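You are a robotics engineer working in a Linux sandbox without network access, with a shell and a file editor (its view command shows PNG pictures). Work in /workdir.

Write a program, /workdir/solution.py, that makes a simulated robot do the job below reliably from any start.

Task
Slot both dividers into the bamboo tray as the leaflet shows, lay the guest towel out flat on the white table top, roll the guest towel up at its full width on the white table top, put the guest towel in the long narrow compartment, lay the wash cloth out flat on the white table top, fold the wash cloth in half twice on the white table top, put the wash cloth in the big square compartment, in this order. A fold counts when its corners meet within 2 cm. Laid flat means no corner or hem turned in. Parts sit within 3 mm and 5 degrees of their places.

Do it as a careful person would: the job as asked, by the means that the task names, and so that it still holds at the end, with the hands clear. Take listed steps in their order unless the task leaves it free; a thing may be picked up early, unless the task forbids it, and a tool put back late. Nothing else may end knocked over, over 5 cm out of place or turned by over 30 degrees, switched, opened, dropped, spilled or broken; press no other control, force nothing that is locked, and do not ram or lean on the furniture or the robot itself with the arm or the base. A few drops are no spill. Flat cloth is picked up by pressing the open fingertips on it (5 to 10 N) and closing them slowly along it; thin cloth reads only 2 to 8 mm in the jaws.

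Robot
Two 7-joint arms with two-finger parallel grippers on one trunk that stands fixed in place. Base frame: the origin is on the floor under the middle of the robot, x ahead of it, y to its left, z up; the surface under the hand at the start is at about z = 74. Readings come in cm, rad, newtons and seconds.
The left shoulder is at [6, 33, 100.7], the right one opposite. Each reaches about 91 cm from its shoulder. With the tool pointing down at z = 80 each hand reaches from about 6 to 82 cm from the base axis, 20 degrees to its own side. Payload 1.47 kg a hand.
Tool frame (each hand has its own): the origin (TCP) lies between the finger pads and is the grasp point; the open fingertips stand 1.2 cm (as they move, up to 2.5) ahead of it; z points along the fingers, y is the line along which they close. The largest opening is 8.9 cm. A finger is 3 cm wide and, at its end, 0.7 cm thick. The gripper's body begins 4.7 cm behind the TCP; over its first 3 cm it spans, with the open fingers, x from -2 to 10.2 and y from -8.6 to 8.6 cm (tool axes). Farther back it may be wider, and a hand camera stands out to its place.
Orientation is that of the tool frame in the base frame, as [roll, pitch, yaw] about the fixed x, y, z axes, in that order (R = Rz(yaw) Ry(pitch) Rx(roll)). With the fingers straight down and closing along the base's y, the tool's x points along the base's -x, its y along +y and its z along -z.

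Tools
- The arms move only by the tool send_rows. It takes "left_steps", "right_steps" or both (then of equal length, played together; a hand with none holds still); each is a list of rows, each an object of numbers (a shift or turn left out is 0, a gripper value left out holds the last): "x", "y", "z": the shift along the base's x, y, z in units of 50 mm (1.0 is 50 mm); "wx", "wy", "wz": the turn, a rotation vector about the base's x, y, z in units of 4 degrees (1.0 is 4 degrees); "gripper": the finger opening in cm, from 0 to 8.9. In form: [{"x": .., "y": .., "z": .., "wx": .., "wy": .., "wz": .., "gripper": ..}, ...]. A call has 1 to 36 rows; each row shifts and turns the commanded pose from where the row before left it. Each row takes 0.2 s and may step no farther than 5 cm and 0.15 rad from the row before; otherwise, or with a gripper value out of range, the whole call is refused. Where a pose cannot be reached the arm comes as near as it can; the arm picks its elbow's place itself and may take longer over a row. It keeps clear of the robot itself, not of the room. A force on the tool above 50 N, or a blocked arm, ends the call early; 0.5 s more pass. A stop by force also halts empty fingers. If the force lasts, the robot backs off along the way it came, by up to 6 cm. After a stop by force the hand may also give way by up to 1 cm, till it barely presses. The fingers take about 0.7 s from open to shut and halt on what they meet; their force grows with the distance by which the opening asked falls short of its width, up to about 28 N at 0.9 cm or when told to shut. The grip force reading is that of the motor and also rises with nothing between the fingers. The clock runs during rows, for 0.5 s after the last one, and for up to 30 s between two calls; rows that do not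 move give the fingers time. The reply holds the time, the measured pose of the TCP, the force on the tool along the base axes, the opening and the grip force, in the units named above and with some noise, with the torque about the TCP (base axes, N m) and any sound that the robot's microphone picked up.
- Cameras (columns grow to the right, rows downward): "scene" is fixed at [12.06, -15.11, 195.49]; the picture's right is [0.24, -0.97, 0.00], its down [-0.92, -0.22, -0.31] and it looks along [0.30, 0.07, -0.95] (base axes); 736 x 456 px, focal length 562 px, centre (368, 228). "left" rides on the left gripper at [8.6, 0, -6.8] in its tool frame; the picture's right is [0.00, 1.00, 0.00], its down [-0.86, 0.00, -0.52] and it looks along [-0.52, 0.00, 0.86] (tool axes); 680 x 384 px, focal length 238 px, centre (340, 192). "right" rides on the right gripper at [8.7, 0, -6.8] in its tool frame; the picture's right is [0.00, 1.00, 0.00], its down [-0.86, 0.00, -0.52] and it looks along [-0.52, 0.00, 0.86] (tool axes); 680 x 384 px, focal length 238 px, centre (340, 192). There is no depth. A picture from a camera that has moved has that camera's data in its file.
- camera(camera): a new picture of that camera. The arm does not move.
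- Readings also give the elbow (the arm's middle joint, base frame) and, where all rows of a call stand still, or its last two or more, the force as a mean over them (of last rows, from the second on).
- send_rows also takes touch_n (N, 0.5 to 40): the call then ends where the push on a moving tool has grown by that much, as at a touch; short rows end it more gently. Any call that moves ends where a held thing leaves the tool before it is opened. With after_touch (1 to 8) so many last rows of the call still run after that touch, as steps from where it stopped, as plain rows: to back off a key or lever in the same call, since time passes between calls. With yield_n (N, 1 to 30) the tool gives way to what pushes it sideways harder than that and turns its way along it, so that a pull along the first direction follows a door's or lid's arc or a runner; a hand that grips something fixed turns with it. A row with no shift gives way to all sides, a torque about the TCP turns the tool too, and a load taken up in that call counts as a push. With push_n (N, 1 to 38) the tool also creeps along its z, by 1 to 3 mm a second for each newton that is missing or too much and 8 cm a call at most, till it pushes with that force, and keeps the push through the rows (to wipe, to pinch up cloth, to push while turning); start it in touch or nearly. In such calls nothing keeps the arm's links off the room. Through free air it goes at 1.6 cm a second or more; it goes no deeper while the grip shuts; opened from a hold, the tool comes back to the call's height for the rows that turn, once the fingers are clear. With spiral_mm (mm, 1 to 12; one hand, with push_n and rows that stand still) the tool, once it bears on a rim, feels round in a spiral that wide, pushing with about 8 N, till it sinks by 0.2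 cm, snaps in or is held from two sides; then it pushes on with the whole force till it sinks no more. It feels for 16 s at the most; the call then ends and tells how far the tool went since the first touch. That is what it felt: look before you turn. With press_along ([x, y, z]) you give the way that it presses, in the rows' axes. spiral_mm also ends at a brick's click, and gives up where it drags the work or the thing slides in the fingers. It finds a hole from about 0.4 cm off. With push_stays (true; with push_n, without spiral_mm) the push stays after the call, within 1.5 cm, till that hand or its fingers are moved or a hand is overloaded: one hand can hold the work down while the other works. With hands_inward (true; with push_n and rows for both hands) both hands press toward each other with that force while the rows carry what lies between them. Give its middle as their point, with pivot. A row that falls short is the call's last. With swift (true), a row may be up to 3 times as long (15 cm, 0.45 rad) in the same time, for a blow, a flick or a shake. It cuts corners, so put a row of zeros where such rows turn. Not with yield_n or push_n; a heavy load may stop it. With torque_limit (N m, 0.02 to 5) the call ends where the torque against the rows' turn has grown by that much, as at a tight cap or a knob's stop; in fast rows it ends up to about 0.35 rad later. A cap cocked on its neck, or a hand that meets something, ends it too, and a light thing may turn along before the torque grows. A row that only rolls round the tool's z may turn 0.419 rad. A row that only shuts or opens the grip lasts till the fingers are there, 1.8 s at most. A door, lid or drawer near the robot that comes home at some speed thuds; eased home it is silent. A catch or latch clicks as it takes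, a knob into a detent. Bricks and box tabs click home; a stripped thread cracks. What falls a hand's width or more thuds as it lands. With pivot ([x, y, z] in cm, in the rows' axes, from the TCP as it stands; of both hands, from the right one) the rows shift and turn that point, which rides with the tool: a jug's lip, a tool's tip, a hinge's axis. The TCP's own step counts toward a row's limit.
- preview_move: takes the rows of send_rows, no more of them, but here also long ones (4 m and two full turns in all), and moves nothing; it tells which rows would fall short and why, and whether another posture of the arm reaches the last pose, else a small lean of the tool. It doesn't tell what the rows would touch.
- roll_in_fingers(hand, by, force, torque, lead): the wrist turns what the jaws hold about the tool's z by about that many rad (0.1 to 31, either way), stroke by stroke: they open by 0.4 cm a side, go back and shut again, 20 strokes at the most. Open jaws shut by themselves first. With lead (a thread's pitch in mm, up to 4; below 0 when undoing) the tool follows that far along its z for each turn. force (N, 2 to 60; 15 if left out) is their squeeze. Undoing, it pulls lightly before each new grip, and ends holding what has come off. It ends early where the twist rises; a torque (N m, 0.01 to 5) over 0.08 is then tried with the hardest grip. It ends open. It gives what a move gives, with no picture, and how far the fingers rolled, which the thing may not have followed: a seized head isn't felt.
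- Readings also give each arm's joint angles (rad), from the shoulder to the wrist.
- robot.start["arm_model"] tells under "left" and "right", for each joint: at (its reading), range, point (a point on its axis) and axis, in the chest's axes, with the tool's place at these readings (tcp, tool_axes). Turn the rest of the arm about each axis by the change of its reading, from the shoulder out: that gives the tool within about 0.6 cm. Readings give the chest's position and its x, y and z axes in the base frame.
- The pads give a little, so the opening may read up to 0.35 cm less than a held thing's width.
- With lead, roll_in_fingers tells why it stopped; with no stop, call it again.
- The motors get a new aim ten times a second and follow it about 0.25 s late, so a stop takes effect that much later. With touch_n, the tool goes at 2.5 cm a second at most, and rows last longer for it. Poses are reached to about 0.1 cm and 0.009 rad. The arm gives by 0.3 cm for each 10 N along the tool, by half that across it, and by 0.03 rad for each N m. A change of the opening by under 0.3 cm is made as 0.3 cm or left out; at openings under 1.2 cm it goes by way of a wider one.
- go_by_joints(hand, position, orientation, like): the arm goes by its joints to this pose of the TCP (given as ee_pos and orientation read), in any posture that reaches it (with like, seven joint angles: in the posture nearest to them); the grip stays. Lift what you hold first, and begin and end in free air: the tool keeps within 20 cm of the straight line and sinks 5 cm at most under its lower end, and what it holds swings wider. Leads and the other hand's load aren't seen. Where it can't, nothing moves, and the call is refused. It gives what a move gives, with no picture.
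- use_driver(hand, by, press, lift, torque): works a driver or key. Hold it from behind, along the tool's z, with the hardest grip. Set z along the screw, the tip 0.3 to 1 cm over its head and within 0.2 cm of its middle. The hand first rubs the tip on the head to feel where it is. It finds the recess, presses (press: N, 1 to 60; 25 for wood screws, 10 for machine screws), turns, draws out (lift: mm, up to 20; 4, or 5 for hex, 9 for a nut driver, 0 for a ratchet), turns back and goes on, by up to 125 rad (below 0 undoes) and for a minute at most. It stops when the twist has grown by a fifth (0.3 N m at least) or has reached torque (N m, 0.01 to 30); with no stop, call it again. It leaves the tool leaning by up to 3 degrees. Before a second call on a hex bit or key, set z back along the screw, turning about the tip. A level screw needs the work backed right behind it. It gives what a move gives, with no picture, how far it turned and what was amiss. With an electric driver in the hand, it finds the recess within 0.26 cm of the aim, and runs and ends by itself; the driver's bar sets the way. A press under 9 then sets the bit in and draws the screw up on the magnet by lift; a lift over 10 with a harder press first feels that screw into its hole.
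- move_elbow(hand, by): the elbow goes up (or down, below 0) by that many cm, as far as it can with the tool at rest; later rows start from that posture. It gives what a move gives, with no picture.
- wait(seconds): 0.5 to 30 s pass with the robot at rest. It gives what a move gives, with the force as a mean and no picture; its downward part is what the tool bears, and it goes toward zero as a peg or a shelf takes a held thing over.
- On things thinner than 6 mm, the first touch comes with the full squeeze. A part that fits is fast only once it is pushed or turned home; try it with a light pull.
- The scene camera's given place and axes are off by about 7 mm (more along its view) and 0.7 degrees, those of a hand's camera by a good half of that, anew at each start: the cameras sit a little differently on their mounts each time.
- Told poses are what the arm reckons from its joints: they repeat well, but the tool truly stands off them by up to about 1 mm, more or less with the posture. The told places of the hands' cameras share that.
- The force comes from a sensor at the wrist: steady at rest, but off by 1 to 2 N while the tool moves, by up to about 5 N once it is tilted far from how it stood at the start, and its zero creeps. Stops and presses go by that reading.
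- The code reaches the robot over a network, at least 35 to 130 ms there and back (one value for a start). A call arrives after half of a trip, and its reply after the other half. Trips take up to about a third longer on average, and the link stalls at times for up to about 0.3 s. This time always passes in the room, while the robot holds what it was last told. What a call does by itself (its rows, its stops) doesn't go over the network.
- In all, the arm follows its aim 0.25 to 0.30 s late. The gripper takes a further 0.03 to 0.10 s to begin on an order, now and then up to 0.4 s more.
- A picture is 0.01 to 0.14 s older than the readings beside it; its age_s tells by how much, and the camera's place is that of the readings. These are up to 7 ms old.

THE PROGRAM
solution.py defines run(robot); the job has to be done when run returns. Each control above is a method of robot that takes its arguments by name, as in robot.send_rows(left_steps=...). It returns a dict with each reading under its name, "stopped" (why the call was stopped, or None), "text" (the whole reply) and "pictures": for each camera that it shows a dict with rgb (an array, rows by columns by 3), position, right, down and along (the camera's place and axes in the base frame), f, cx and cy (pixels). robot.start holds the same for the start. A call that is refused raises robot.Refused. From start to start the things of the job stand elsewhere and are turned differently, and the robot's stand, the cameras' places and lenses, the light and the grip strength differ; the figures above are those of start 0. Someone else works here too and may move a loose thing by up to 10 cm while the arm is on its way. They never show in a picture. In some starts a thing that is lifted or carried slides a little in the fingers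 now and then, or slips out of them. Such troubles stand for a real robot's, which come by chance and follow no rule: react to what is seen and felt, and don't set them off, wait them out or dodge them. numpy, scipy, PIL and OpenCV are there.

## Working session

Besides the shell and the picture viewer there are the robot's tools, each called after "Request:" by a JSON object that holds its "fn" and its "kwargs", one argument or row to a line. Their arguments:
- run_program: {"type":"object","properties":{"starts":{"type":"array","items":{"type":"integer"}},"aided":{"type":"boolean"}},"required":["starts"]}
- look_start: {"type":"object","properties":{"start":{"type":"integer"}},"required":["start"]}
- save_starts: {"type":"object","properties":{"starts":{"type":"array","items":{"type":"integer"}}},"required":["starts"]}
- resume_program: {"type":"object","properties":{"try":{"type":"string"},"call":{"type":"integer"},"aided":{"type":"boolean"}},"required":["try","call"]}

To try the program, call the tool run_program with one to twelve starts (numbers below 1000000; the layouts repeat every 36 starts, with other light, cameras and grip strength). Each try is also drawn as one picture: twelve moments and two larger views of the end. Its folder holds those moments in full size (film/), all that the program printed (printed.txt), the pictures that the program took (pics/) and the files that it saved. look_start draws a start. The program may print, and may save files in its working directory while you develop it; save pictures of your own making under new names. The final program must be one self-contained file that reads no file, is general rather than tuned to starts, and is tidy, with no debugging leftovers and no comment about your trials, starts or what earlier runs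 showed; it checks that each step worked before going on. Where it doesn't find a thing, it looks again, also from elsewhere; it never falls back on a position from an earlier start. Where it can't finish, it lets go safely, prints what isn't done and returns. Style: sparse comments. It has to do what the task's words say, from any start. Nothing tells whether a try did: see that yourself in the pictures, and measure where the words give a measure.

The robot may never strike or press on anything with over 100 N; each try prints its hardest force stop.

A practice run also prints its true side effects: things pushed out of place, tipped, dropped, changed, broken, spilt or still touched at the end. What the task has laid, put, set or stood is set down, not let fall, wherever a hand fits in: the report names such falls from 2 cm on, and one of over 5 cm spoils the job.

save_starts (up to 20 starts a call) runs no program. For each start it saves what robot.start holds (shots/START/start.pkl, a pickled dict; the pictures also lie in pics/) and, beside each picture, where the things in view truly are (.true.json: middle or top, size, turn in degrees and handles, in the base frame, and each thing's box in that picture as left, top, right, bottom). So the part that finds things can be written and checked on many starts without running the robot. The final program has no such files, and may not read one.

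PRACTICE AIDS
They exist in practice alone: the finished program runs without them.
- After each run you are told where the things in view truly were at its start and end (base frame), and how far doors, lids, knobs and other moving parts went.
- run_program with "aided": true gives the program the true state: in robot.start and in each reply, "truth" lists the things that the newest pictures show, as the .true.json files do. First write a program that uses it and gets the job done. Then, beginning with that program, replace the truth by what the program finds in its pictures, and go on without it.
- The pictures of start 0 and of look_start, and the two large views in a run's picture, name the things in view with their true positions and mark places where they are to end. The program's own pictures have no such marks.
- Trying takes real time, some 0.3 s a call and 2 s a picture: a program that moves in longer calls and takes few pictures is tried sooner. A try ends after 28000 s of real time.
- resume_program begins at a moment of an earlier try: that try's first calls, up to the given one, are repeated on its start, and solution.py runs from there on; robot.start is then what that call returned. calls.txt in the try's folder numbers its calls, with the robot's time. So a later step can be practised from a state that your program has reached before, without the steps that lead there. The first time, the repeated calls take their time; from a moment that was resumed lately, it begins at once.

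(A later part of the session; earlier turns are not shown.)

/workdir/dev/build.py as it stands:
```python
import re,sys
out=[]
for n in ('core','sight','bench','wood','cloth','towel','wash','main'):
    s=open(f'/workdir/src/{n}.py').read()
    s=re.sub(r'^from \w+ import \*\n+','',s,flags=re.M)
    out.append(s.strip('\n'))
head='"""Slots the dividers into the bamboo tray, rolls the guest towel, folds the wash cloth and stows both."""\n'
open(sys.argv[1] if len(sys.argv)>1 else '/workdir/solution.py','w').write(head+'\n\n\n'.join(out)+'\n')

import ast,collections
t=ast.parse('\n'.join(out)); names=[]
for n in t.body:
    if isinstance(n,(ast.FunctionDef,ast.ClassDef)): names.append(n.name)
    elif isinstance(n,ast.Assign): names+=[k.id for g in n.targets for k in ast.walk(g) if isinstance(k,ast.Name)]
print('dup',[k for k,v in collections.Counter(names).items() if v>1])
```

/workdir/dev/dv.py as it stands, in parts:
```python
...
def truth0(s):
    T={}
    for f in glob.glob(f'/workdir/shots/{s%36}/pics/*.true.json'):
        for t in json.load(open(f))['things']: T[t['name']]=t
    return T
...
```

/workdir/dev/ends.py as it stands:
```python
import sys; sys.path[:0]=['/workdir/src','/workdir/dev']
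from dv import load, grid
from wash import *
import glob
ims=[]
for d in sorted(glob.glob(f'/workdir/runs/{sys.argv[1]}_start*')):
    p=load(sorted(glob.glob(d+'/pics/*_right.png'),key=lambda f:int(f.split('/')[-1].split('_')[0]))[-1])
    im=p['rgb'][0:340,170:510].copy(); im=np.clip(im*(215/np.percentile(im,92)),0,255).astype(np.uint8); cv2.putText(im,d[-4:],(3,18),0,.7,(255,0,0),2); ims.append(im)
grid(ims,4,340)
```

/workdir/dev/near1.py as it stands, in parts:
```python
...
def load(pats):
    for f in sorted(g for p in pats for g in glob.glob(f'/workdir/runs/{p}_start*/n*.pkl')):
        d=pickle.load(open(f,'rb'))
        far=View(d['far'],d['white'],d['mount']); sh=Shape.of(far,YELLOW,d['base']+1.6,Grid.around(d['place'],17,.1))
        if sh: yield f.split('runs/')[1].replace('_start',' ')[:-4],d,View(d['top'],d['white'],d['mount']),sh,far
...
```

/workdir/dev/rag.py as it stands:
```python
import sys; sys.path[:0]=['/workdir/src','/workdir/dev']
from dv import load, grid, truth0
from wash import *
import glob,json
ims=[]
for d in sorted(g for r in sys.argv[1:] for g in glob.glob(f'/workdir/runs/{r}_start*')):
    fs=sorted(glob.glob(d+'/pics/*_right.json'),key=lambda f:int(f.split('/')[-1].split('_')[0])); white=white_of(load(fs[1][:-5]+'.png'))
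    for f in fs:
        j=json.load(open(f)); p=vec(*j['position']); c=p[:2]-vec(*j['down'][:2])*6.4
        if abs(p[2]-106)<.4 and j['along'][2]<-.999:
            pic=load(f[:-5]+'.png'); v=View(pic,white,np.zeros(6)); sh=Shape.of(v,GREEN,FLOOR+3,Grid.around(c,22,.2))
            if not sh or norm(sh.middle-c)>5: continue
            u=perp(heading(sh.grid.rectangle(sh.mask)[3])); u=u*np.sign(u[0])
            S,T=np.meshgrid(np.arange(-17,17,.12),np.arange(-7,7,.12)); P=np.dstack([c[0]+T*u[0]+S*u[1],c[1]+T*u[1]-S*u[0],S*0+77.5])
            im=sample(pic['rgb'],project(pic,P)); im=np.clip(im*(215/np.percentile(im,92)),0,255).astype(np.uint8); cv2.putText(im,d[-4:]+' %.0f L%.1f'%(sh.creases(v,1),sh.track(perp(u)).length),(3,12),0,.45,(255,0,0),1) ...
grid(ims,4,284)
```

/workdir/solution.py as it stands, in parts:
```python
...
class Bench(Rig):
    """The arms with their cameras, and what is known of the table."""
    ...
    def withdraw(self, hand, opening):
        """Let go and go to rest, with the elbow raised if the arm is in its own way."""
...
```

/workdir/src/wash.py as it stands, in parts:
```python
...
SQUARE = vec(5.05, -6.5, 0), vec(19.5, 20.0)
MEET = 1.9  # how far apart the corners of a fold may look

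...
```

```bash
cd /workdir; sed -i 's/^MEET = 1.9 /MEET = 1.8 /' src/wash.py; python3 dev/build.py; python3 -m py_compile solution.py && wc -l solution.py; python3 -m pyflakes solution.py 2>&1 | head; cp -r src dev/src_080; python3 - <<'E'
import sys; sys.path[:0]=['/workdir']
import solution as S, pickle, numpy as np
class R:
    class Refused(Exception): pass
    start=pickle.load(open('/workdir/shots/0/start.pkl','rb'))
    n=0
    def send_rows(s,**k):
        s.n+=1; print('rows',{a:len(b) for a,b in k.items() if 'steps' in a}); return dict(stopped='force' if s.n<2 else None,text='')
    def move_elbow(s,**k): print('elbow',k); return {}
r=R(); r.start['right_ee_pos']=[40,-5,80]; r.start['left_ee_pos']=[40,11,80]
b=S.Bench(r); b.withdraw('left',5)
E
```

```text
dup []
2046 solution.py
python3.13: No module named pyflakes
rows {'left_steps': 6}
rows {'right_steps': 9}
elbow {'hand': 'left', 'by': 10}
rows {'left_steps': 6}
rows {'left_steps': 32}
```

Request:
{"fn": "run_program", "kwargs": {
  "starts": [1416,1417,1418,1419,1420,1421,1422,1423,1424,1425,1426,1427]
}}

```text
start 1416: the program ran to its end; ended at 1907 s after 740 calls; force stops 0; side effects: none; picture: runs/080_start1416/film.png
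truly, at the start (base frame, cm): bamboo tray middle [50.0, -46.8, 76.2], turned 5.0 degrees; long divider middle [61.3, -9.8, 76.9], turned -74.0 degrees; short divider middle [56.9, -11.1, 76.9], turned -74.0 degrees; guest towel middle [43.6, 32.7, 76.2], its own corners [[32.5, 28.4, 74.4], [44.0, 22.9, 77.3], [57.7, 23.8, 74.4], [35.3, 35.2, 79.1]], 28% lying open; white table top top [64.0, -5.0, 74.0], turned -90.0 degrees; long narrow compartment top [40.0, -47.6, 74.6], turned 5.0 degrees; wash cloth middle [72.4, 24.6, 76.1], its own corners [[81.7, 14.8, 74.3], [74.0, 26.9, 74.3], [71.8, 35.1, 74.8], [65.6, 18.2, 74.8]], 30% lying open; big square compartment top [55.5, -52.9, 74.6], turned 5.0 degrees; divider rack middle [59.5, -11.1, 74.9], turned -74.0 degrees
truly, at the end (base frame, cm): bamboo tray middle [50.0, -47.0, 76.2], turned 5.0 degrees; long divider middle [45.4, -47.4, 77.1], turned 95.0 degrees; short divider middle [54.6, -42.8, 77.1], turned -175.0 degrees; guest towel middle [40.0, -48.0, 76.6], its own corners [[43.8, -60.2, 74.9], [43.4, -35.2, 77.2], [41.4, -36.1, 76.7], [40.0, -60.8, 76.6]], 19% lying open; white table top top [64.0, -5.0, 74.0], turned -90.0 degrees; long narrow compartment top [40.0, -47.8, 74.6], turned 5.0 degrees; wash cloth middle [56.5, -52.4, 76.0], its own corners [[63.1, -59.0, 76.4], [62.7, -58.4, 75.7], [62.9, -57.9, 74.9], [63.2, -57.9, 76.8]], 25% lying open; big square compartment top [55.6, -53.0, 74.6], turned 5.0 degrees

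start 1417: the program ran to its end; ended at 4421 s after 1686 calls; force stops 0; side effects: none; picture: runs/080_start1417/film.png
truly, at the start (base frame, cm): bamboo tray middle [44.6, -59.5, 76.2], turned 160.0 degrees; long divider middle [55.1, -18.5, 76.9], turned -93.0 degrees; short divider middle [50.5, -18.3, 76.9], turned -93.0 degrees; guest towel middle [37.4, 24.9, 76.1], its own corners [[26.5, 23.3, 74.5], [39.3, 16.1, 74.3], [47.4, 12.3, 74.8], [29.0, 29.3, 79.8]], 29% lying open; white table top top [59.0, -15.0, 74.0], turned -90.0 degrees; long narrow compartment top [54.0, -63.0, 74.6], turned 160.0 degrees; wash cloth middle [64.8, 16.9, 75.9], its own corners [[71.9, 5.8, 74.3], [66.9, 18.5, 74.3], [64.8, 28.1, 74.3], [54.8, 10.6, 74.8]], 33% lying open; big square compartment top [42.1, -51.7, 74.6], turned 160.0 degrees; divider rack middle [52.9, -19.2, 74.9], turned -93.0 degrees
truly, at the end (base frame, cm): bamboo tray middle [44.7, -59.5, 76.2], turned 160.0 degrees; long divider middle [49.1, -61.1, 77.1], turned -110.0 degrees; short divider middle [38.8, -61.3, 77.1], turned 160.0 degrees; guest towel middle [53.9, -63.2, 76.9], its own corners [[61.0, -53.0, 75.7], [48.8, -75.2, 76.7], [50.5, -74.9, 74.9], [61.3, -56.6, 74.9]], 17% lying open; white table top top [59.0, -15.0, 74.0], turned -90.0 degrees; long narrow compartment top [54.1, -62.9, 74.6], turned 160.0 degrees; wash cloth middle [43.1, -51.7, 76.0], its own corners [[45.9, -60.8, 75.3], [46.2, -60.1, 74.9], [46.0, -59.2, 76.8], [45.6, -60.1, 76.2]], 26% lying open; big square compartment top [42.2, -51.6, 74.6], turned 160.0 degrees

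start 1418: the program ran to its end; ended at 1378 s after 600 calls; force stops 0; side effects: none; picture: runs/080_start1418/film.png
truly, at the start (base frame, cm): bamboo tray middle [46.4, -46.8, 76.2], turned -172.0 degrees; long divider middle [66.9, -12.0, 76.9], turned -91.0 degrees; short divider middle [62.3, -11.9, 76.9], turned -91.0 degrees; guest towel middle [36.8, 25.7, 76.2], its own corners [[25.5, 22.2, 74.5], [38.1, 15.3, 77.4], [49.0, 15.5, 74.7], [27.8, 28.0, 78.1]], 29% lying open; white table top top [59.0, -10.0, 74.0], turned -90.0 degrees; long narrow compartment top [56.4, -45.4, 74.6], turned -172.0 degrees; wash cloth middle [68.9, 21.9, 76.0], its own corners [[77.9, 12.2, 74.3], [71.0, 23.8, 74.3], [68.9, 32.3, 74.9], [62.0, 15.9, 74.7]], 31% lying open; big square compartment top [40.5, -41.1, 74.6], turned -172.0 degrees; divider rack middle [64.8, -12.7, 74.9], turned -91.0 degrees; leaflet middle [78.7, -50.9, 87.3], turned -92.0 degrees
truly, at the end (base frame, cm): bamboo tray middle [46.5, -46.8, 76.2], turned -172.0 degrees; long divider middle [51.1, -46.2, 77.1], turned -82.0 degrees; short divider middle [42.1, -51.3, 77.1], turned -172.0 degrees; guest towel middle [56.4, -45.6, 76.7], its own corners [[57.3, -59.1, 77.4], [56.6, -32.9, 76.8], [59.1, -32.7, 77.7], [61.7, -57.3, 77.5]], 19% lying open; white table top top [59.0, -10.0, 74.0], turned -90.0 degrees; long narrow compartment top [56.4, -45.3, 74.6], turned -172.0 degrees; wash cloth middle [40.9, -40.5, 75.8], its own corners [[47.8, -46.8, 75.4], [48.0, -45.7, 74.9], [48.0, -45.4, 76.7], [48.1, -46.7, 76.1]], 26% lying open; big square compartment top [40.5, -41.1, 74.6], turned -172.0 degrees

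start 1419: the program ran to its end; ended at 2936 s after 1158 calls; force stops 0; side effects: none; picture: runs/080_start1419/film.png
truly, at the start (base frame, cm): bamboo tray middle [49.8, -34.6, 76.2], turned -9.0 degrees; long divider middle [75.4, -0.2, 76.9], turned -80.0 degrees; short divider middle [70.9, -0.9, 76.9], turned -80.0 degrees; guest towel middle [42.2, 45.5, 76.2], its own corners [[31.0, 41.8, 74.4], [45.3, 35.6, 76.8], [54.6, 35.1, 74.6], [33.8, 48.6, 78.9]], 29% lying open; white table top top [64.0, 5.0, 74.0], turned -90.0 degrees; long narrow compartment top [39.9, -33.1, 74.6], turned -9.0 degrees; wash cloth middle [74.1, 36.8, 76.0], its own corners [[76.8, 23.7, 74.3], [76.7, 37.3, 74.3], [79.1, 45.8, 74.5], [62.2, 35.3, 74.8]], 32% lying open; big square compartment top [53.8, -41.8, 74.6], turned -9.0 degrees
truly, at the end (base frame, cm): bamboo tray middle [49.8, -34.6, 76.2], turned -9.0 degrees; long divider middle [45.3, -33.9, 77.1], turned 81.0 degrees; short divider middle [55.5, -31.6, 77.1], turned 171.0 degrees; guest towel middle [40.3, -33.1, 76.5], its own corners [[33.9, -45.5, 74.9], [38.6, -21.7, 75.0], [43.2, -20.1, 76.2], [37.1, -45.3, 75.5]], 22% lying open; white table top top [64.0, 5.0, 74.0], turned -90.0 degrees; long narrow compartment top [39.9, -33.1, 74.6], turned -9.0 degrees; wash cloth middle [54.3, -41.2, 75.9], its own corners [[59.1, -49.2, 75.9], [59.4, -49.0, 76.5], [59.9, -47.9, 76.8], [59.7, -47.9, 74.9]], 27% lying open; big square compartment top [53.9, -41.8, 74.6], turned -9.0 degrees

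start 1420: the program ran to its end; ended at 1027 s after 454 calls; force stops 0; side effects: none; picture: runs/080_start1420/film.png
truly, at the start (base frame, cm): bamboo tray middle [42.2, -54.4, 76.2], turned 0.0 degrees; long divider middle [54.1, -16.9, 76.9], turned -101.0 degrees; short divider middle [49.6, -16.0, 76.9], turned -101.0 degrees; guest towel middle [38.3, 23.4, 76.1], its own corners [[27.1, 19.7, 74.4], [41.3, 13.3, 76.9], [51.3, 13.6, 74.6], [30.0, 26.5, 78.9]], 29% lying open; white table top top [59.0, -15.0, 74.0], turned -90.0 degrees; long narrow compartment top [32.2, -54.4, 74.6], turned 0.0 degrees; wash cloth middle [68.8, 13.2, 75.9], its own corners [[73.5, 1.2, 74.3], [71.2, 14.2, 74.3], [71.8, 24.3, 74.3], [57.5, 9.3, 74.8]], 34% lying open; big square compartment top [47.3, -60.9, 74.6], turned 0.0 degrees; divider rack middle [51.9, -17.2, 74.9], turned -101.0 degrees
truly, at the end (base frame, cm): bamboo tray middle [42.2, -54.5, 76.2], turned 0.0 degrees; long divider middle [37.6, -54.5, 77.1], turned 90.0 degrees; short divider middle [47.3, -50.7, 77.1], turned 180.0 degrees; guest towel middle [32.1, -55.0, 76.9], its own corners [[31.2, -67.1, 77.1], [35.5, -44.2, 74.9], [34.4, -48.4, 74.9], [33.8, -64.1, 74.9]], 19% lying open; white table top top [59.0, -15.0, 74.0], turned -90.0 degrees; wash cloth middle [47.3, -60.5, 76.1], its own corners [[52.4, -66.8, 76.8], [52.4, -67.4, 74.9], [52.7, -68.4, 75.4], [52.2, -67.6, 76.0]], 24% lying open; big square compartment top [47.2, -61.0, 74.6], turned 0.0 degrees

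start 1421: the program ran to its end; ended at 1834 s after 725 calls; force stops 0; side effects: none; picture: runs/080_start1421/film.png
truly, at the start (base frame, cm): bamboo tray middle [45.7, -37.9, 76.2], turned -6.0 degrees; long divider middle [79.9, -5.0, 76.5], turned 83.0 degrees; short divider middle [57.4, -3.4, 76.9], turned -76.0 degrees; guest towel middle [37.4, 35.3, 76.1], its own corners [[27.1, 29.7, 74.4], [41.8, 25.9, 77.0], [50.4, 27.1, 74.9], [29.8, 38.8, 76.8]], 29% lying open; white table top top [59.0, 0.0, 74.0], turned -90.0 degrees; wash cloth middle [64.2, 30.9, 76.1], its own corners [[71.9, 19.9, 74.3], [66.1, 32.9, 74.3], [64.2, 41.6, 74.8], [56.6, 25.8, 74.8]], 29% lying open; big square compartment top [50.1, -44.9, 74.6], turned -6.0 degrees; divider rack middle [60.0, -3.5, 74.9], turned -76.0 degrees; leaflet middle [78.6, -44.7, 87.3], turned -90.0 degrees
truly, at the end (base frame, cm): bamboo tray middle [45.8, -37.9, 76.2], turned -6.0 degrees; long divider middle [41.2, -37.4, 77.1], turned 84.0 degrees; short divider middle [51.3, -34.7, 77.1], turned 174.0 degrees; guest towel middle [35.9, -37.0, 76.7], its own corners [[37.6, -50.4, 76.1], [36.4, -24.7, 76.3], [34.7, -26.8, 74.9], [31.2, -49.7, 75.6]], 19% lying open; white table top top [59.0, 0.0, 74.0], turned -90.0 degrees; wash cloth middle [51.1, -44.6, 76.2], its own corners [[56.5, -50.7, 76.6], [56.4, -52.0, 75.7], [55.8, -52.3, 75.4], [55.7, -51.1, 74.9]], 24% lying open; big square compartment top [50.1, -44.9, 74.6], turned -6.0 degrees

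start 1422: the program ran to its end; ended at 1467 s after 612 calls; force stops 0; side effects: none; picture: runs/080_start1422/film.png
truly, at the start (base frame, cm): bamboo tray middle [61.1, -45.3, 76.2], turned -6.0 degrees; long divider middle [73.3, -8.7, 76.9], turned -76.0 degrees; short divider middle [68.8, -9.8, 76.9], turned -76.0 degrees; guest towel middle [51.8, 32.5, 76.1], its own corners [[40.5, 29.1, 74.5], [50.9, 22.5, 76.7], [64.0, 22.5, 74.8], [43.1, 34.7, 78.0]], 29% lying open; white table top top [74.0, -5.0, 74.0], turned -90.0 degrees; long narrow compartment top [51.1, -44.2, 74.6], turned -6.0 degrees; wash cloth middle [83.3, 23.8, 76.0], its own corners [[86.3, 10.5, 74.3], [86.1, 24.5, 74.2], [88.7, 33.0, 74.4], [72.3, 22.2, 74.8]], 33% lying open; big square compartment top [65.4, -52.3, 74.6], turned -6.0 degrees; divider rack middle [71.4, -9.9, 74.9], turned -76.0 degrees
truly, at the end (base frame, cm): bamboo tray middle [61.1, -45.4, 76.2], turned -6.0 degrees; long divider middle [56.5, -44.9, 77.1], turned 84.0 degrees; short divider middle [66.5, -42.1, 77.1], turned 174.0 degrees; guest towel middle [51.4, -44.6, 76.8], its own corners [[52.0, -31.4, 76.2], [52.6, -57.8, 77.4], [46.1, -55.1, 74.9], [49.7, -37.3, 74.9]], 19% lying open; white table top top [74.0, -5.0, 74.0], turned -90.0 degrees; long narrow compartment top [51.1, -44.3, 74.6], turned -6.0 degrees; wash cloth middle [66.1, -52.0, 76.2], its own corners [[70.9, -59.6, 75.3], [71.7, -58.2, 74.9], [71.4, -58.2, 76.7], [71.2, -59.4, 75.9]], 24% lying open; big square compartment top [65.4, -52.3, 74.6], turned -6.0 degrees

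start 1423: the program ran to its end; ended at 1754 s after 710 calls; force stops 2, the hardest at 50 N; side effects: none; picture: runs/080_start1423/film.png
truly, at the start (base frame, cm): bamboo tray middle [45.9, -53.0, 76.2], turned -4.0 degrees; long divider middle [67.1, -22.0, 76.9], turned -97.0 degrees; short divider middle [62.6, -21.4, 76.9], turned -97.0 degrees; guest towel middle [36.2, 20.9, 76.1], its own corners [[25.5, 16.3, 74.5], [40.0, 11.2, 76.9], [49.0, 11.9, 74.7], [27.7, 23.6, 78.4]], 29% lying open; white table top top [59.0, -15.0, 74.0], turned -90.0 degrees; long narrow compartment top [35.8, -52.3, 74.6], turned -4.0 degrees; wash cloth middle [64.7, 12.8, 76.0], its own corners [[72.7, 2.0, 74.3], [67.0, 14.9, 74.2], [65.6, 23.3, 74.6], [55.3, 7.7, 74.8]], 30% lying open; big square compartment top [50.4, -59.9, 74.6], turned -4.0 degrees
truly, at the end (base frame, cm): bamboo tray middle [46.3, -53.2, 76.2], turned -4.0 degrees; long divider middle [41.8, -52.8, 77.1], turned 86.0 degrees; short divider middle [51.6, -49.7, 77.1], turned 176.0 degrees; guest towel middle [36.3, -52.0, 76.7], its own corners [[36.2, -39.5, 76.8], [32.7, -63.9, 76.8], [37.9, -65.4, 77.0], [41.0, -39.1, 77.8]], 19% lying open; white table top top [59.0, -15.0, 74.0], turned -90.0 degrees; long narrow compartment top [36.3, -52.4, 74.6], turned -4.0 degrees; wash cloth middle [51.4, -59.4, 75.8], its own corners [[55.9, -65.8, 76.9], [57.0, -67.0, 75.8], [56.5, -67.2, 75.3], [56.9, -66.3, 74.9]], 25% lying open; big square compartment top [50.9, -60.0, 74.6], turned -4.0 degrees

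start 1424: the program ran to its end; ended at 2166 s after 929 calls; force stops 0; side effects: none; picture: runs/080_start1424/film.png
truly, at the start (base frame, cm): bamboo tray middle [46.5, -47.4, 76.2], turned -90.0 degrees; long divider middle [59.9, -8.9, 76.9], turned -100.0 degrees; short divider middle [55.3, -8.1, 76.9], turned -100.0 degrees; guest towel middle [38.5, 25.0, 76.1], its own corners [[27.2, 20.9, 74.5], [42.8, 17.4, 76.2], [52.5, 15.8, 74.6], [30.2, 28.2, 78.7]], 29% lying open; white table top top [59.0, -10.0, 74.0], turned -90.0 degrees; long narrow compartment top [46.5, -37.3, 74.6], turned -90.0 degrees; wash cloth middle [65.6, 24.9, 76.0], its own corners [[76.1, 16.9, 74.3], [67.1, 27.5, 74.2], [62.8, 35.9, 74.3], [58.8, 15.4, 74.8]], 33% lying open; big square compartment top [39.9, -52.4, 74.6], turned -90.0 degrees; divider rack middle [57.7, -9.3, 74.9], turned -100.0 degrees
truly, at the end (base frame, cm): bamboo tray middle [46.5, -47.3, 76.2], turned -90.0 degrees; long divider middle [46.6, -42.7, 77.1], turned 0.0 degrees; short divider middle [50.3, -52.3, 77.1], turned 89.0 degrees; guest towel middle [46.9, -36.6, 76.9], its own corners [[57.8, -41.3, 76.0], [36.1, -39.6, 75.3], [38.1, -39.5, 74.9], [55.1, -38.2, 74.8]], 19% lying open; white table top top [59.0, -10.0, 74.0], turned -90.0 degrees; long narrow compartment top [46.6, -37.3, 74.6], turned -90.0 degrees; wash cloth middle [41.1, -51.5, 76.1], its own corners [[46.8, -59.0, 75.2], [46.8, -58.0, 74.9], [46.4, -57.6, 76.8], [46.1, -58.9, 76.4]], 25% lying open; big square compartment top [40.0, -52.3, 74.6], turned -90.0 degrees

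start 1425: the program ran to its end; ended at 2287 s after 897 calls; force stops 0; side effects: none; picture: runs/080_start1425/film.png
truly, at the start (base frame, cm): bamboo tray middle [46.9, -47.9, 76.2], turned 91.0 degrees; long divider middle [59.3, -9.1, 76.9], turned -108.0 degrees; short divider middle [54.9, -7.7, 76.9], turned -108.0 degrees; guest towel middle [38.5, 21.6, 76.2], its own corners [[27.6, 17.3, 74.4], [39.5, 13.7, 74.9], [51.4, 11.8, 74.4], [30.0, 24.5, 78.9]], 27% lying open; white table top top [59.0, -10.0, 74.0], turned -90.0 degrees; long narrow compartment top [47.1, -58.0, 74.6], turned 91.0 degrees; wash cloth middle [65.8, 18.5, 76.1], its own corners [[73.5, 7.5, 74.3], [67.7, 20.5, 74.3], [65.9, 29.0, 74.9], [58.3, 13.2, 74.8]], 29% lying open; big square compartment top [53.4, -42.8, 74.6], turned 91.0 degrees; divider rack middle [57.1, -9.2, 74.9], turned -108.0 degrees
truly, at the end (base frame, cm): bamboo tray middle [47.1, -47.9, 76.2], turned 91.0 degrees; long divider middle [47.2, -52.5, 77.1], turned -179.0 degrees; short divider middle [43.2, -42.9, 77.1], turned 91.0 degrees; guest towel middle [46.5, -58.0, 77.0], its own corners [[33.8, -58.5, 76.1], [55.5, -56.1, 74.9], [55.7, -53.3, 74.9], [34.0, -54.1, 74.9]], 22% lying open; white table top top [59.0, -10.0, 74.0], turned -90.0 degrees; long narrow compartment top [47.3, -58.0, 74.6], turned 91.0 degrees; wash cloth middle [54.0, -42.3, 76.0], its own corners [[60.5, -47.5, 77.1], [59.9, -48.3, 75.0], [60.0, -49.4, 75.7], [60.5, -49.2, 76.2]], 26% lying open; big square compartment top [53.5, -42.7, 74.6], turned 91.0 degrees

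start 1426: the program ran to its end; ended at 1828 s after 748 calls; force stops 0; side effects: none; picture: runs/080_start1426/film.png
truly, at the start (base frame, cm): bamboo tray middle [51.4, -50.9, 76.2], turned 3.0 degrees; long divider middle [77.6, -14.1, 76.5], turned 86.0 degrees; short divider middle [61.6, -17.9, 76.9], turned -112.0 degrees; guest towel middle [43.4, 24.2, 76.2], its own corners [[32.5, 20.1, 74.5], [42.8, 14.6, 76.3], [56.6, 14.9, 74.5], [34.7, 26.4, 79.3]], 28% lying open; white table top top [64.0, -15.0, 74.0], turned -90.0 degrees; long narrow compartment top [41.3, -51.4, 74.6], turned 3.0 degrees; wash cloth middle [71.6, 15.8, 75.9], its own corners [[78.6, 4.5, 74.3], [73.8, 17.3, 74.3], [71.9, 26.9, 74.3], [61.3, 10.7, 74.8]], 32% lying open; big square compartment top [56.8, -57.1, 74.6], turned 3.0 degrees; divider rack middle [63.6, -19.5, 74.9], turned -112.0 degrees
truly, at the end (base frame, cm): bamboo tray middle [51.4, -50.9, 76.2], turned 3.0 degrees; long divider middle [46.7, -51.2, 77.1], turned 93.0 degrees; short divider middle [56.1, -46.9, 77.1], turned -177.0 degrees; guest towel middle [41.3, -51.2, 76.7], its own corners [[43.3, -42.0, 74.9], [46.2, -59.9, 75.0], [41.8, -63.4, 76.5], [42.6, -38.4, 76.3]], 19% lying open; white table top top [64.0, -15.0, 74.0], turned -90.0 degrees; wash cloth middle [57.7, -56.5, 76.0], its own corners [[64.9, -62.7, 74.9], [63.4, -63.4, 75.5], [63.9, -63.4, 76.0], [63.8, -61.5, 77.5]], 26% lying open; big square compartment top [56.8, -57.1, 74.6], turned 3.0 degrees

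start 1427: the program ran to its end; ended at 2146 s after 896 calls; force stops 0; side effects: none; picture: runs/080_start1427/film.png
truly, at the start (base frame, cm): bamboo tray middle [52.6, -50.1, 76.2], turned -82.0 degrees; long divider middle [60.9, -4.1, 76.9], turned -77.0 degrees; short divider middle [56.4, -5.1, 76.9], turned -77.0 degrees; guest towel middle [45.6, 36.1, 76.2], its own corners [[34.5, 32.1, 74.4], [48.2, 26.7, 77.2], [57.9, 26.0, 74.9], [37.0, 38.7, 78.6]], 29% lying open; white table top top [64.0, 0.0, 74.0], turned -90.0 degrees; long narrow compartment top [51.2, -40.1, 74.6], turned -82.0 degrees; wash cloth middle [71.8, 27.1, 75.9], its own corners [[77.2, 15.3, 74.3], [74.1, 28.7, 74.2], [73.8, 38.1, 74.3], [60.7, 22.5, 74.8]], 33% lying open; big square compartment top [46.8, -56.0, 74.6], turned -82.0 degrees; divider rack middle [59.0, -5.3, 74.9], turned -77.0 degrees
truly, at the end (base frame, cm): bamboo tray middle [52.8, -49.9, 76.2], turned -82.0 degrees; long divider middle [52.2, -45.4, 77.1], turned 8.0 degrees; short divider middle [57.2, -54.5, 77.1], turned 98.0 degrees; guest towel middle [51.4, -40.0, 76.7], its own corners [[61.2, -37.7, 74.9], [41.1, -39.2, 74.9], [38.7, -40.9, 75.4], [64.2, -37.6, 75.9]], 19% lying open; white table top top [64.0, 0.0, 74.0], turned -90.0 degrees; long narrow compartment top [51.4, -40.0, 74.6], turned -82.0 degrees; wash cloth middle [47.5, -55.0, 76.2], its own corners [[54.6, -61.4, 76.2], [53.9, -60.3, 75.5], [53.7, -60.1, 74.9], [54.7, -60.2, 76.9]], 25% lying open; big square compartment top [47.0, -55.8, 74.6], turned -82.0 degrees
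```

```bash
cd /workdir; python3 - <<'E'
import numpy as np, math
from scipy.spatial.distance import pdist
D={1416:((50.0,-47.0,5),(45.4,-47.4,95),(54.6,-42.8,-175),[[63.1,-59.0],[62.7,-58.4],[62.9,-57.9],[63.2,-57.9]]),
1417:((44.7,-59.5,160),(49.1,-61.1,-110),(38.8,-61.3,160),[[45.9,-60.8],[46.2,-60.1],[46.0,-59.2],[45.6,-60.1]]),
1418:((46.5,-46.8,-172),(51.1,-46.2,-82),(42.1,-51.3,-172),[[47.8,-46.8],[48.0,-45.7],[48.0,-45.4],[48.1,-46.7]]),
1419:((49.8,-34.6,-9),(45.3,-33.9,81),(55.5,-31.6,171),[[59.1,-49.2],[59.4,-49.0],[59.9,-47.9],[59.7,-47.9]]),
1420:((42.2,-54.5,0),(37.6,-54.5,90),(47.3,-50.7,180),[[52.4,-66.8],[52.4,-67.4],[52.7,-68.4],[52.2,-67.6]]),
1421:((45.8,-37.9,-6),(41.2,-37.4,84),(51.3,-34.7,174),[[56.5,-50.7],[56.4,-52.0],[55.8,-52.3],[55.7,-51.1]]),
1422:((61.1,-45.4,-6),(56.5,-44.9,84),(66.5,-42.1,174),[[70.9,-59.6],[71.7,-58.2],[71.4,-58.2],[71.2,-59.4]]),
1423:((46.3,-53.2,-4),(41.8,-52.8,86),(51.6,-49.7,176),[[55.9,-65.8],[57.0,-67.0],[56.5,-67.2],[56.9,-66.3]]),
1424:((46.5,-47.3,-90),(46.6,-42.7,0),(50.3,-52.3,89),[[46.8,-59.0],[46.8,-58.0],[46.4,-57.6],[46.1,-58.9]]),
1425:((47.1,-47.9,91),(47.2,-52.5,-179),(43.2,-42.9,91),[[60.5,-47.5],[59.9,-48.3],[60.0,-49.4],[60.5,-49.2]]),
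1426:((51.4,-50.9,3),(46.7,-51.2,93),(56.1,-46.9,-177),[[64.9,-62.7],[63.4,-63.4],[63.9,-63.4],[63.8,-61.5]]),
1427:((52.8,-49.9,-82),(52.2,-45.4,8),(57.2,-54.5,98),[[54.6,-61.4],[53.9,-60.3],[53.7,-60.1],[54.7,-60.2]])}
for s,(t,l,h,c) in D.items():
    a=math.radians(t[2]); R=np.array([[math.cos(a),-math.sin(a)],[math.sin(a),math.cos(a)]]); f=lambda p:((np.array(p[:2])-t[:2])@R).round(2)
    print(s,'long',f(l),(l[2]-t[2])%180,'short',f(h),(h[2]-t[2]+90)%180-90,'corners %.2f'%pdist(c).max())
E
cat runs/080_*/printed.txt; grep -n "CROSS\|-4.6\|4\.6" src/wood.py | head; python3 dev/rag.py 080
```

```text
1416 long [-4.62  0.  ] 90 short [4.95 3.78] 0 corners 1.12
1417 long [-4.68 -0.  ] 90 short [4.93 3.71] 0 corners 1.60
1418 long [-4.64  0.05] 90 short [4.98 3.84] 0 corners 1.41
1419 long [-4.55 -0.01] 90 short [5.16 3.85] 0 corners 1.53
1420 long [-4.6  0. ] 90 short [5.1 3.8] 0 corners 1.63
1421 long [-4.63  0.02] 90 short [5.14 3.76] 0 corners 1.75
1422 long [-4.63  0.02] 90 short [5.03 3.85] 0 corners 1.61
1423 long [-4.52  0.09] 90 short [5.04 3.86] 0 corners 1.63
1424 long [-4.6  0.1] 90 short [5.  3.8] -1 corners 1.46
1425 long [-4.6  -0.02] 90 short [5.07 3.81] 0 corners 1.96
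1426 long [-4.71 -0.05] 90 short [4.9  3.75] 0 corners 1.94
1427 long [-4.54  0.03] 90 short [5.17 3.72] 0 corners 1.58
13:        return Box.standing(size, tray.point(vec(CROSS[0], 0, 0)), tray.yaw + math.pi / 2, FLOOR)
14:    middle = (CROSS[0] + LONG[1] / 2 + TRAY[0] / 2 - WALL) / 2
15:    return Box.standing(size, tray.point(vec(middle, CROSS[1], 0)), tray.yaw, FLOOR)
150:        b.send({"right": [{"gripper": g} for g in (5.8, 5.2, 4.6, 3.5, 3.5)]})
```

View /workdir/dev/a.png

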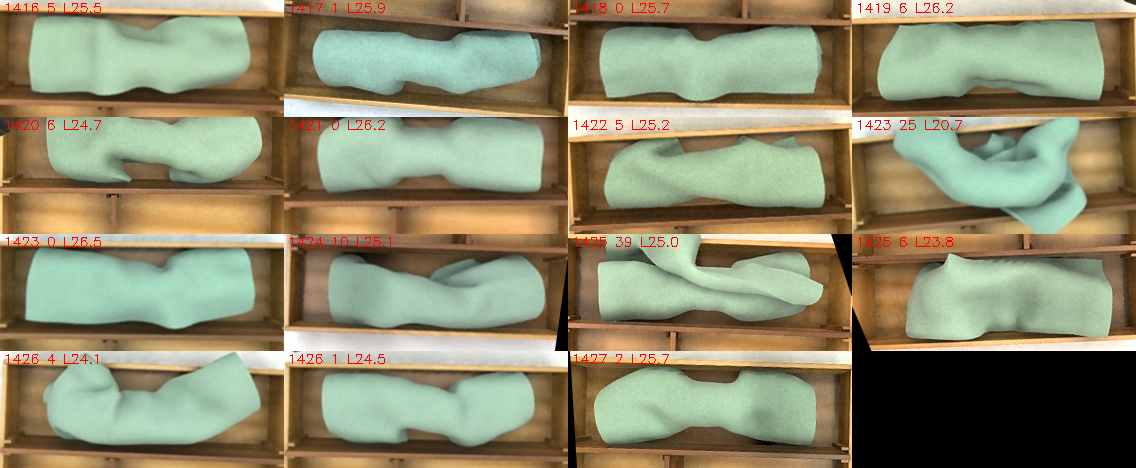

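View /workdir/runs/080_start1423/film.png

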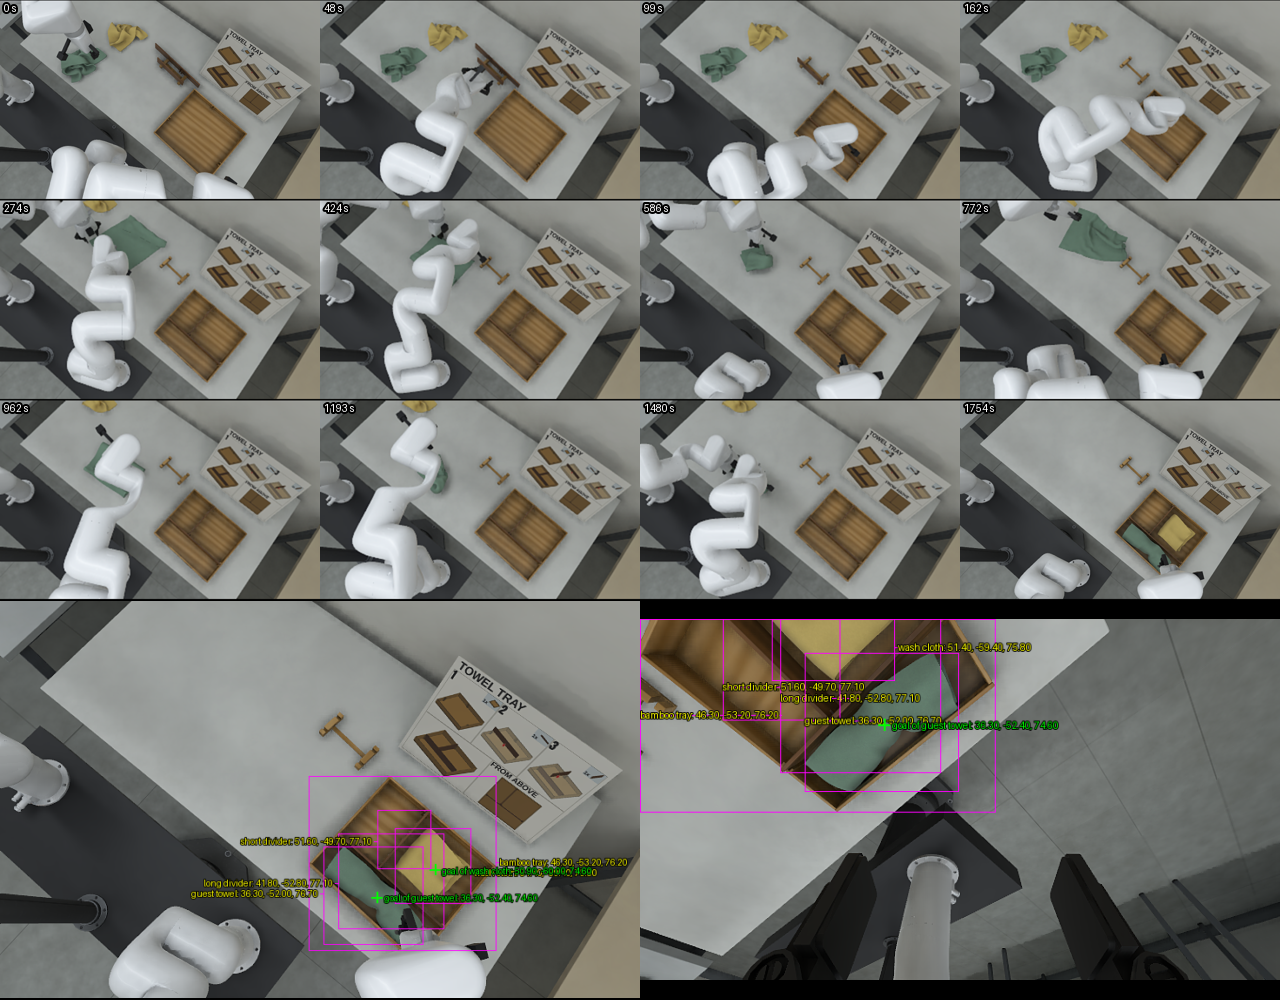

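```bash
cd /workdir; python3 - <<'E'
import sys; sys.path[:0]=['/workdir/src','/workdir/dev']
from dv import truth0
t=truth0(0)
for k in ('long divider','short divider','long narrow compartment','big square compartment','bamboo tray'): print(k,{a:b for a,b in t[k].items() if a in('size','centre','top','yaw')})
E
cmp solution.py runs/080_start1416/solution.py && echo same; grep -n "open(\|pickle\|truth\|import\|print(\|sleep" solution.py | cut -c1-140; grep -n "#" solution.py | grep -v -- "-----" | cut -c1-150; python3 dev/ends.py 080; cp dev/a.png dev/b.png; python3 dev/story.py 080 200 4500 1417
```

```text
long divider {'centre': [62.0, -7.1, 76.9], 'size': [32.8, 1.4, 5.0], 'yaw': -108.0}
short divider {'centre': [57.7, -5.6, 76.9], 'size': [19.3, 0.6, 5.0], 'yaw': -108.0}
long narrow compartment {'top': [61.0, -47.9, 74.6], 'size': [9.5, 33.0], 'yaw': 173.0}
big square compartment {'top': [46.8, -39.7, 74.6], 'size': [19.5, 20.0], 'yaw': 173.0}
bamboo tray {'centre': [51.0, -46.8, 76.2], 'size': [30.8, 34.2, 4.5], 'yaw': 173.0}
same
2:import collections
3:import itertools
4:import math
5:import re
7:import cv2
8:import numpy as np
9:from scipy import ndimage, stats
10:from scipy.spatial import distance
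11:from scipy.spatial.transform import Rotation
739:                print(f"The {hand} hand could not be taken clear.")
2045:        print(f"Stopped: {reason}. Not done: " + "; ".join(name for name, _ in steps))
268:CROSS = vec(-5.0, 3.8)  # where the dividers meet, in the tray's frame
597:GAZE = 0.54  # the lean at which a hand's camera looks straight down
849:BITE = 2.3  # from the TCP to the middle of a divider held by its faces
869:        self.held = None  # the divider in the tool's frame
870:        self.pointing = None  # where its +x pointed when it was last held
872:    # -- finding and taking
1024:    # -- carrying and slotting
1304:    # -- looking
1342:    # -- fingertips
1500:    # -- laying flat
1678:    # -- putting away
1885:MEET = 1.8  # how far apart the corners of a fold may look
```

View /workdir/dev/b.png

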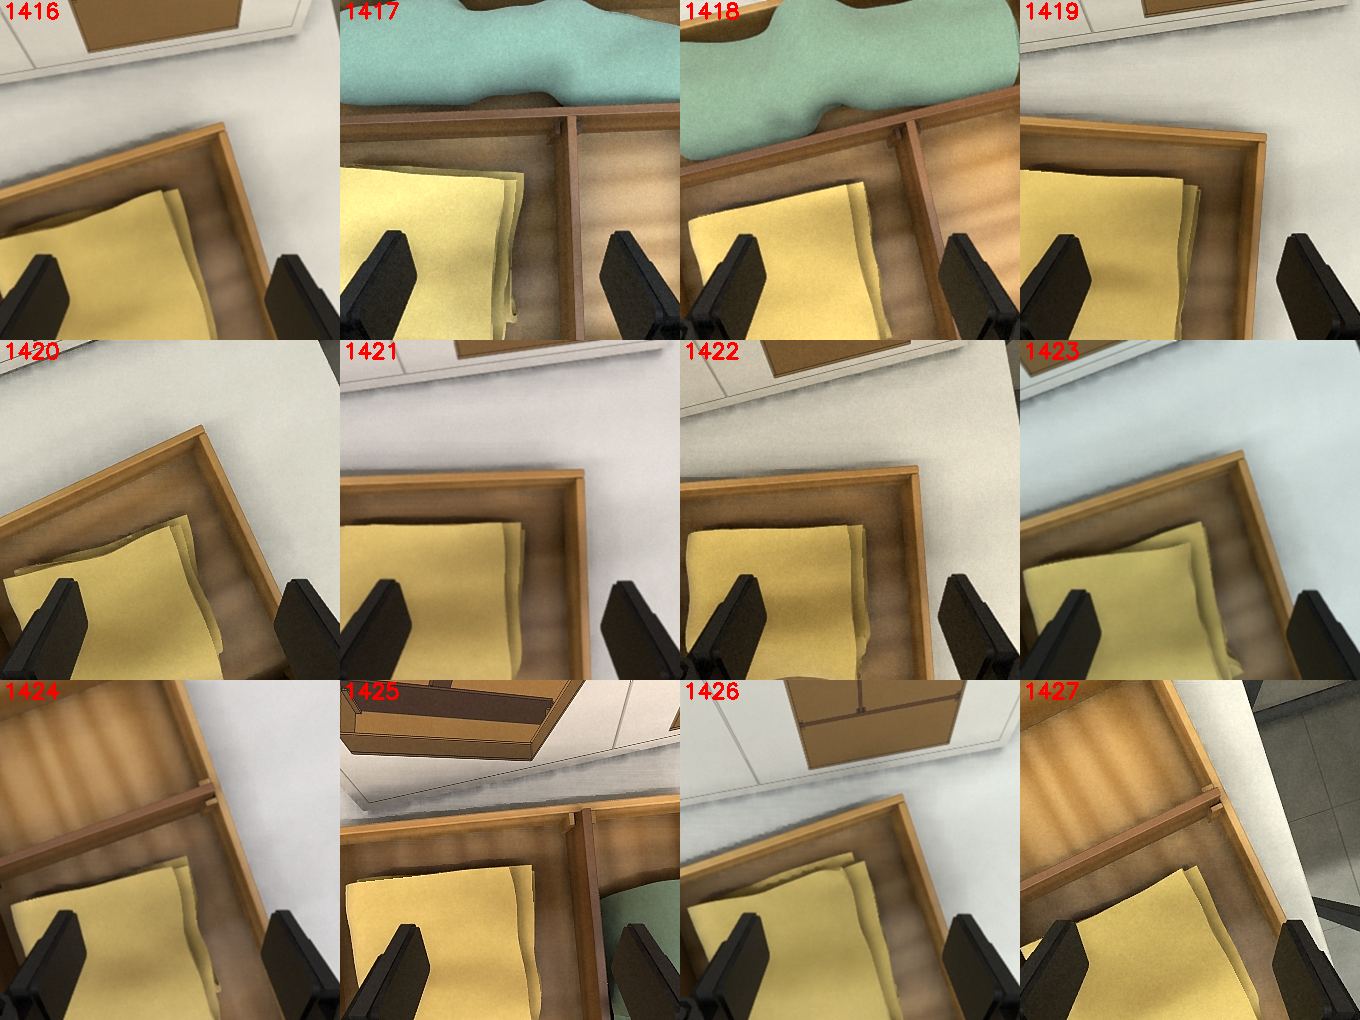

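View /workdir/dev/a.png

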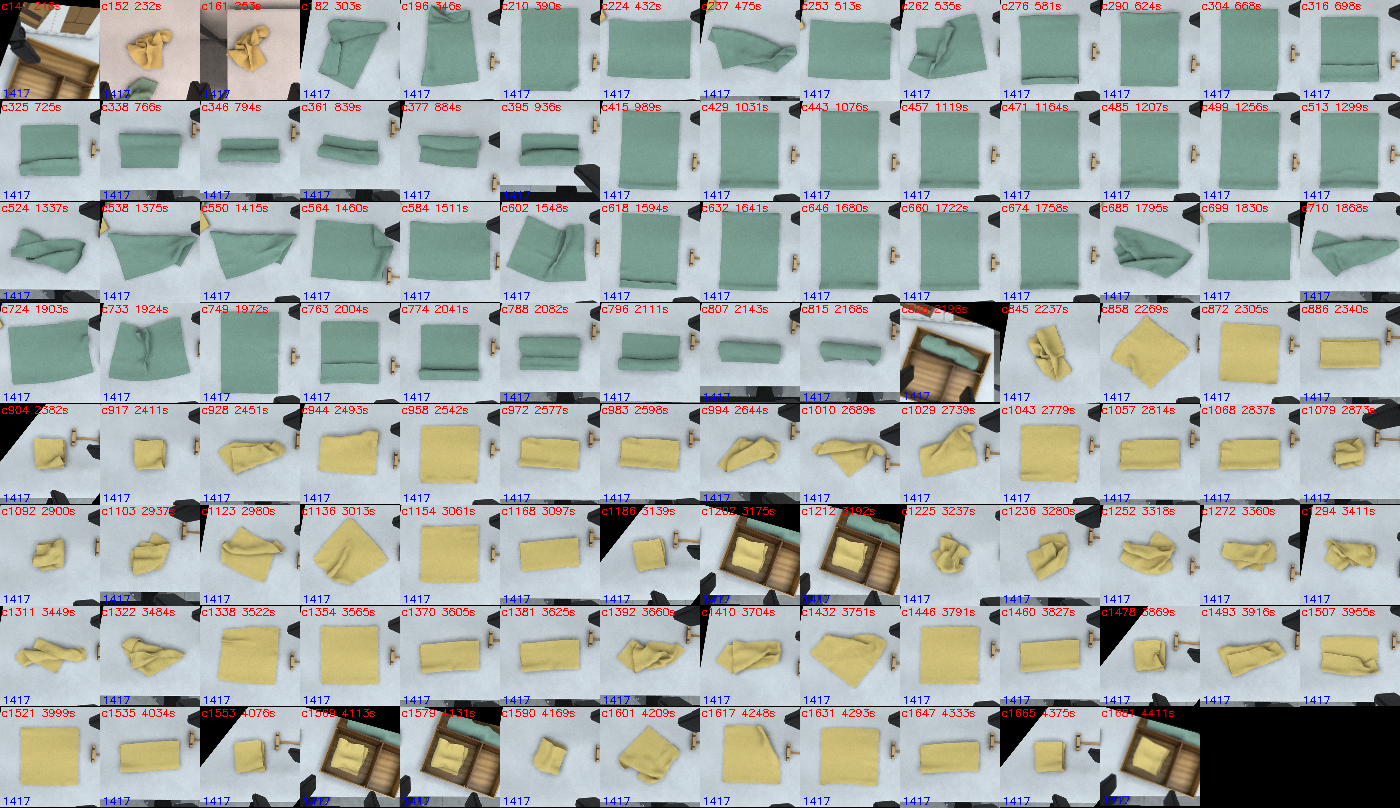

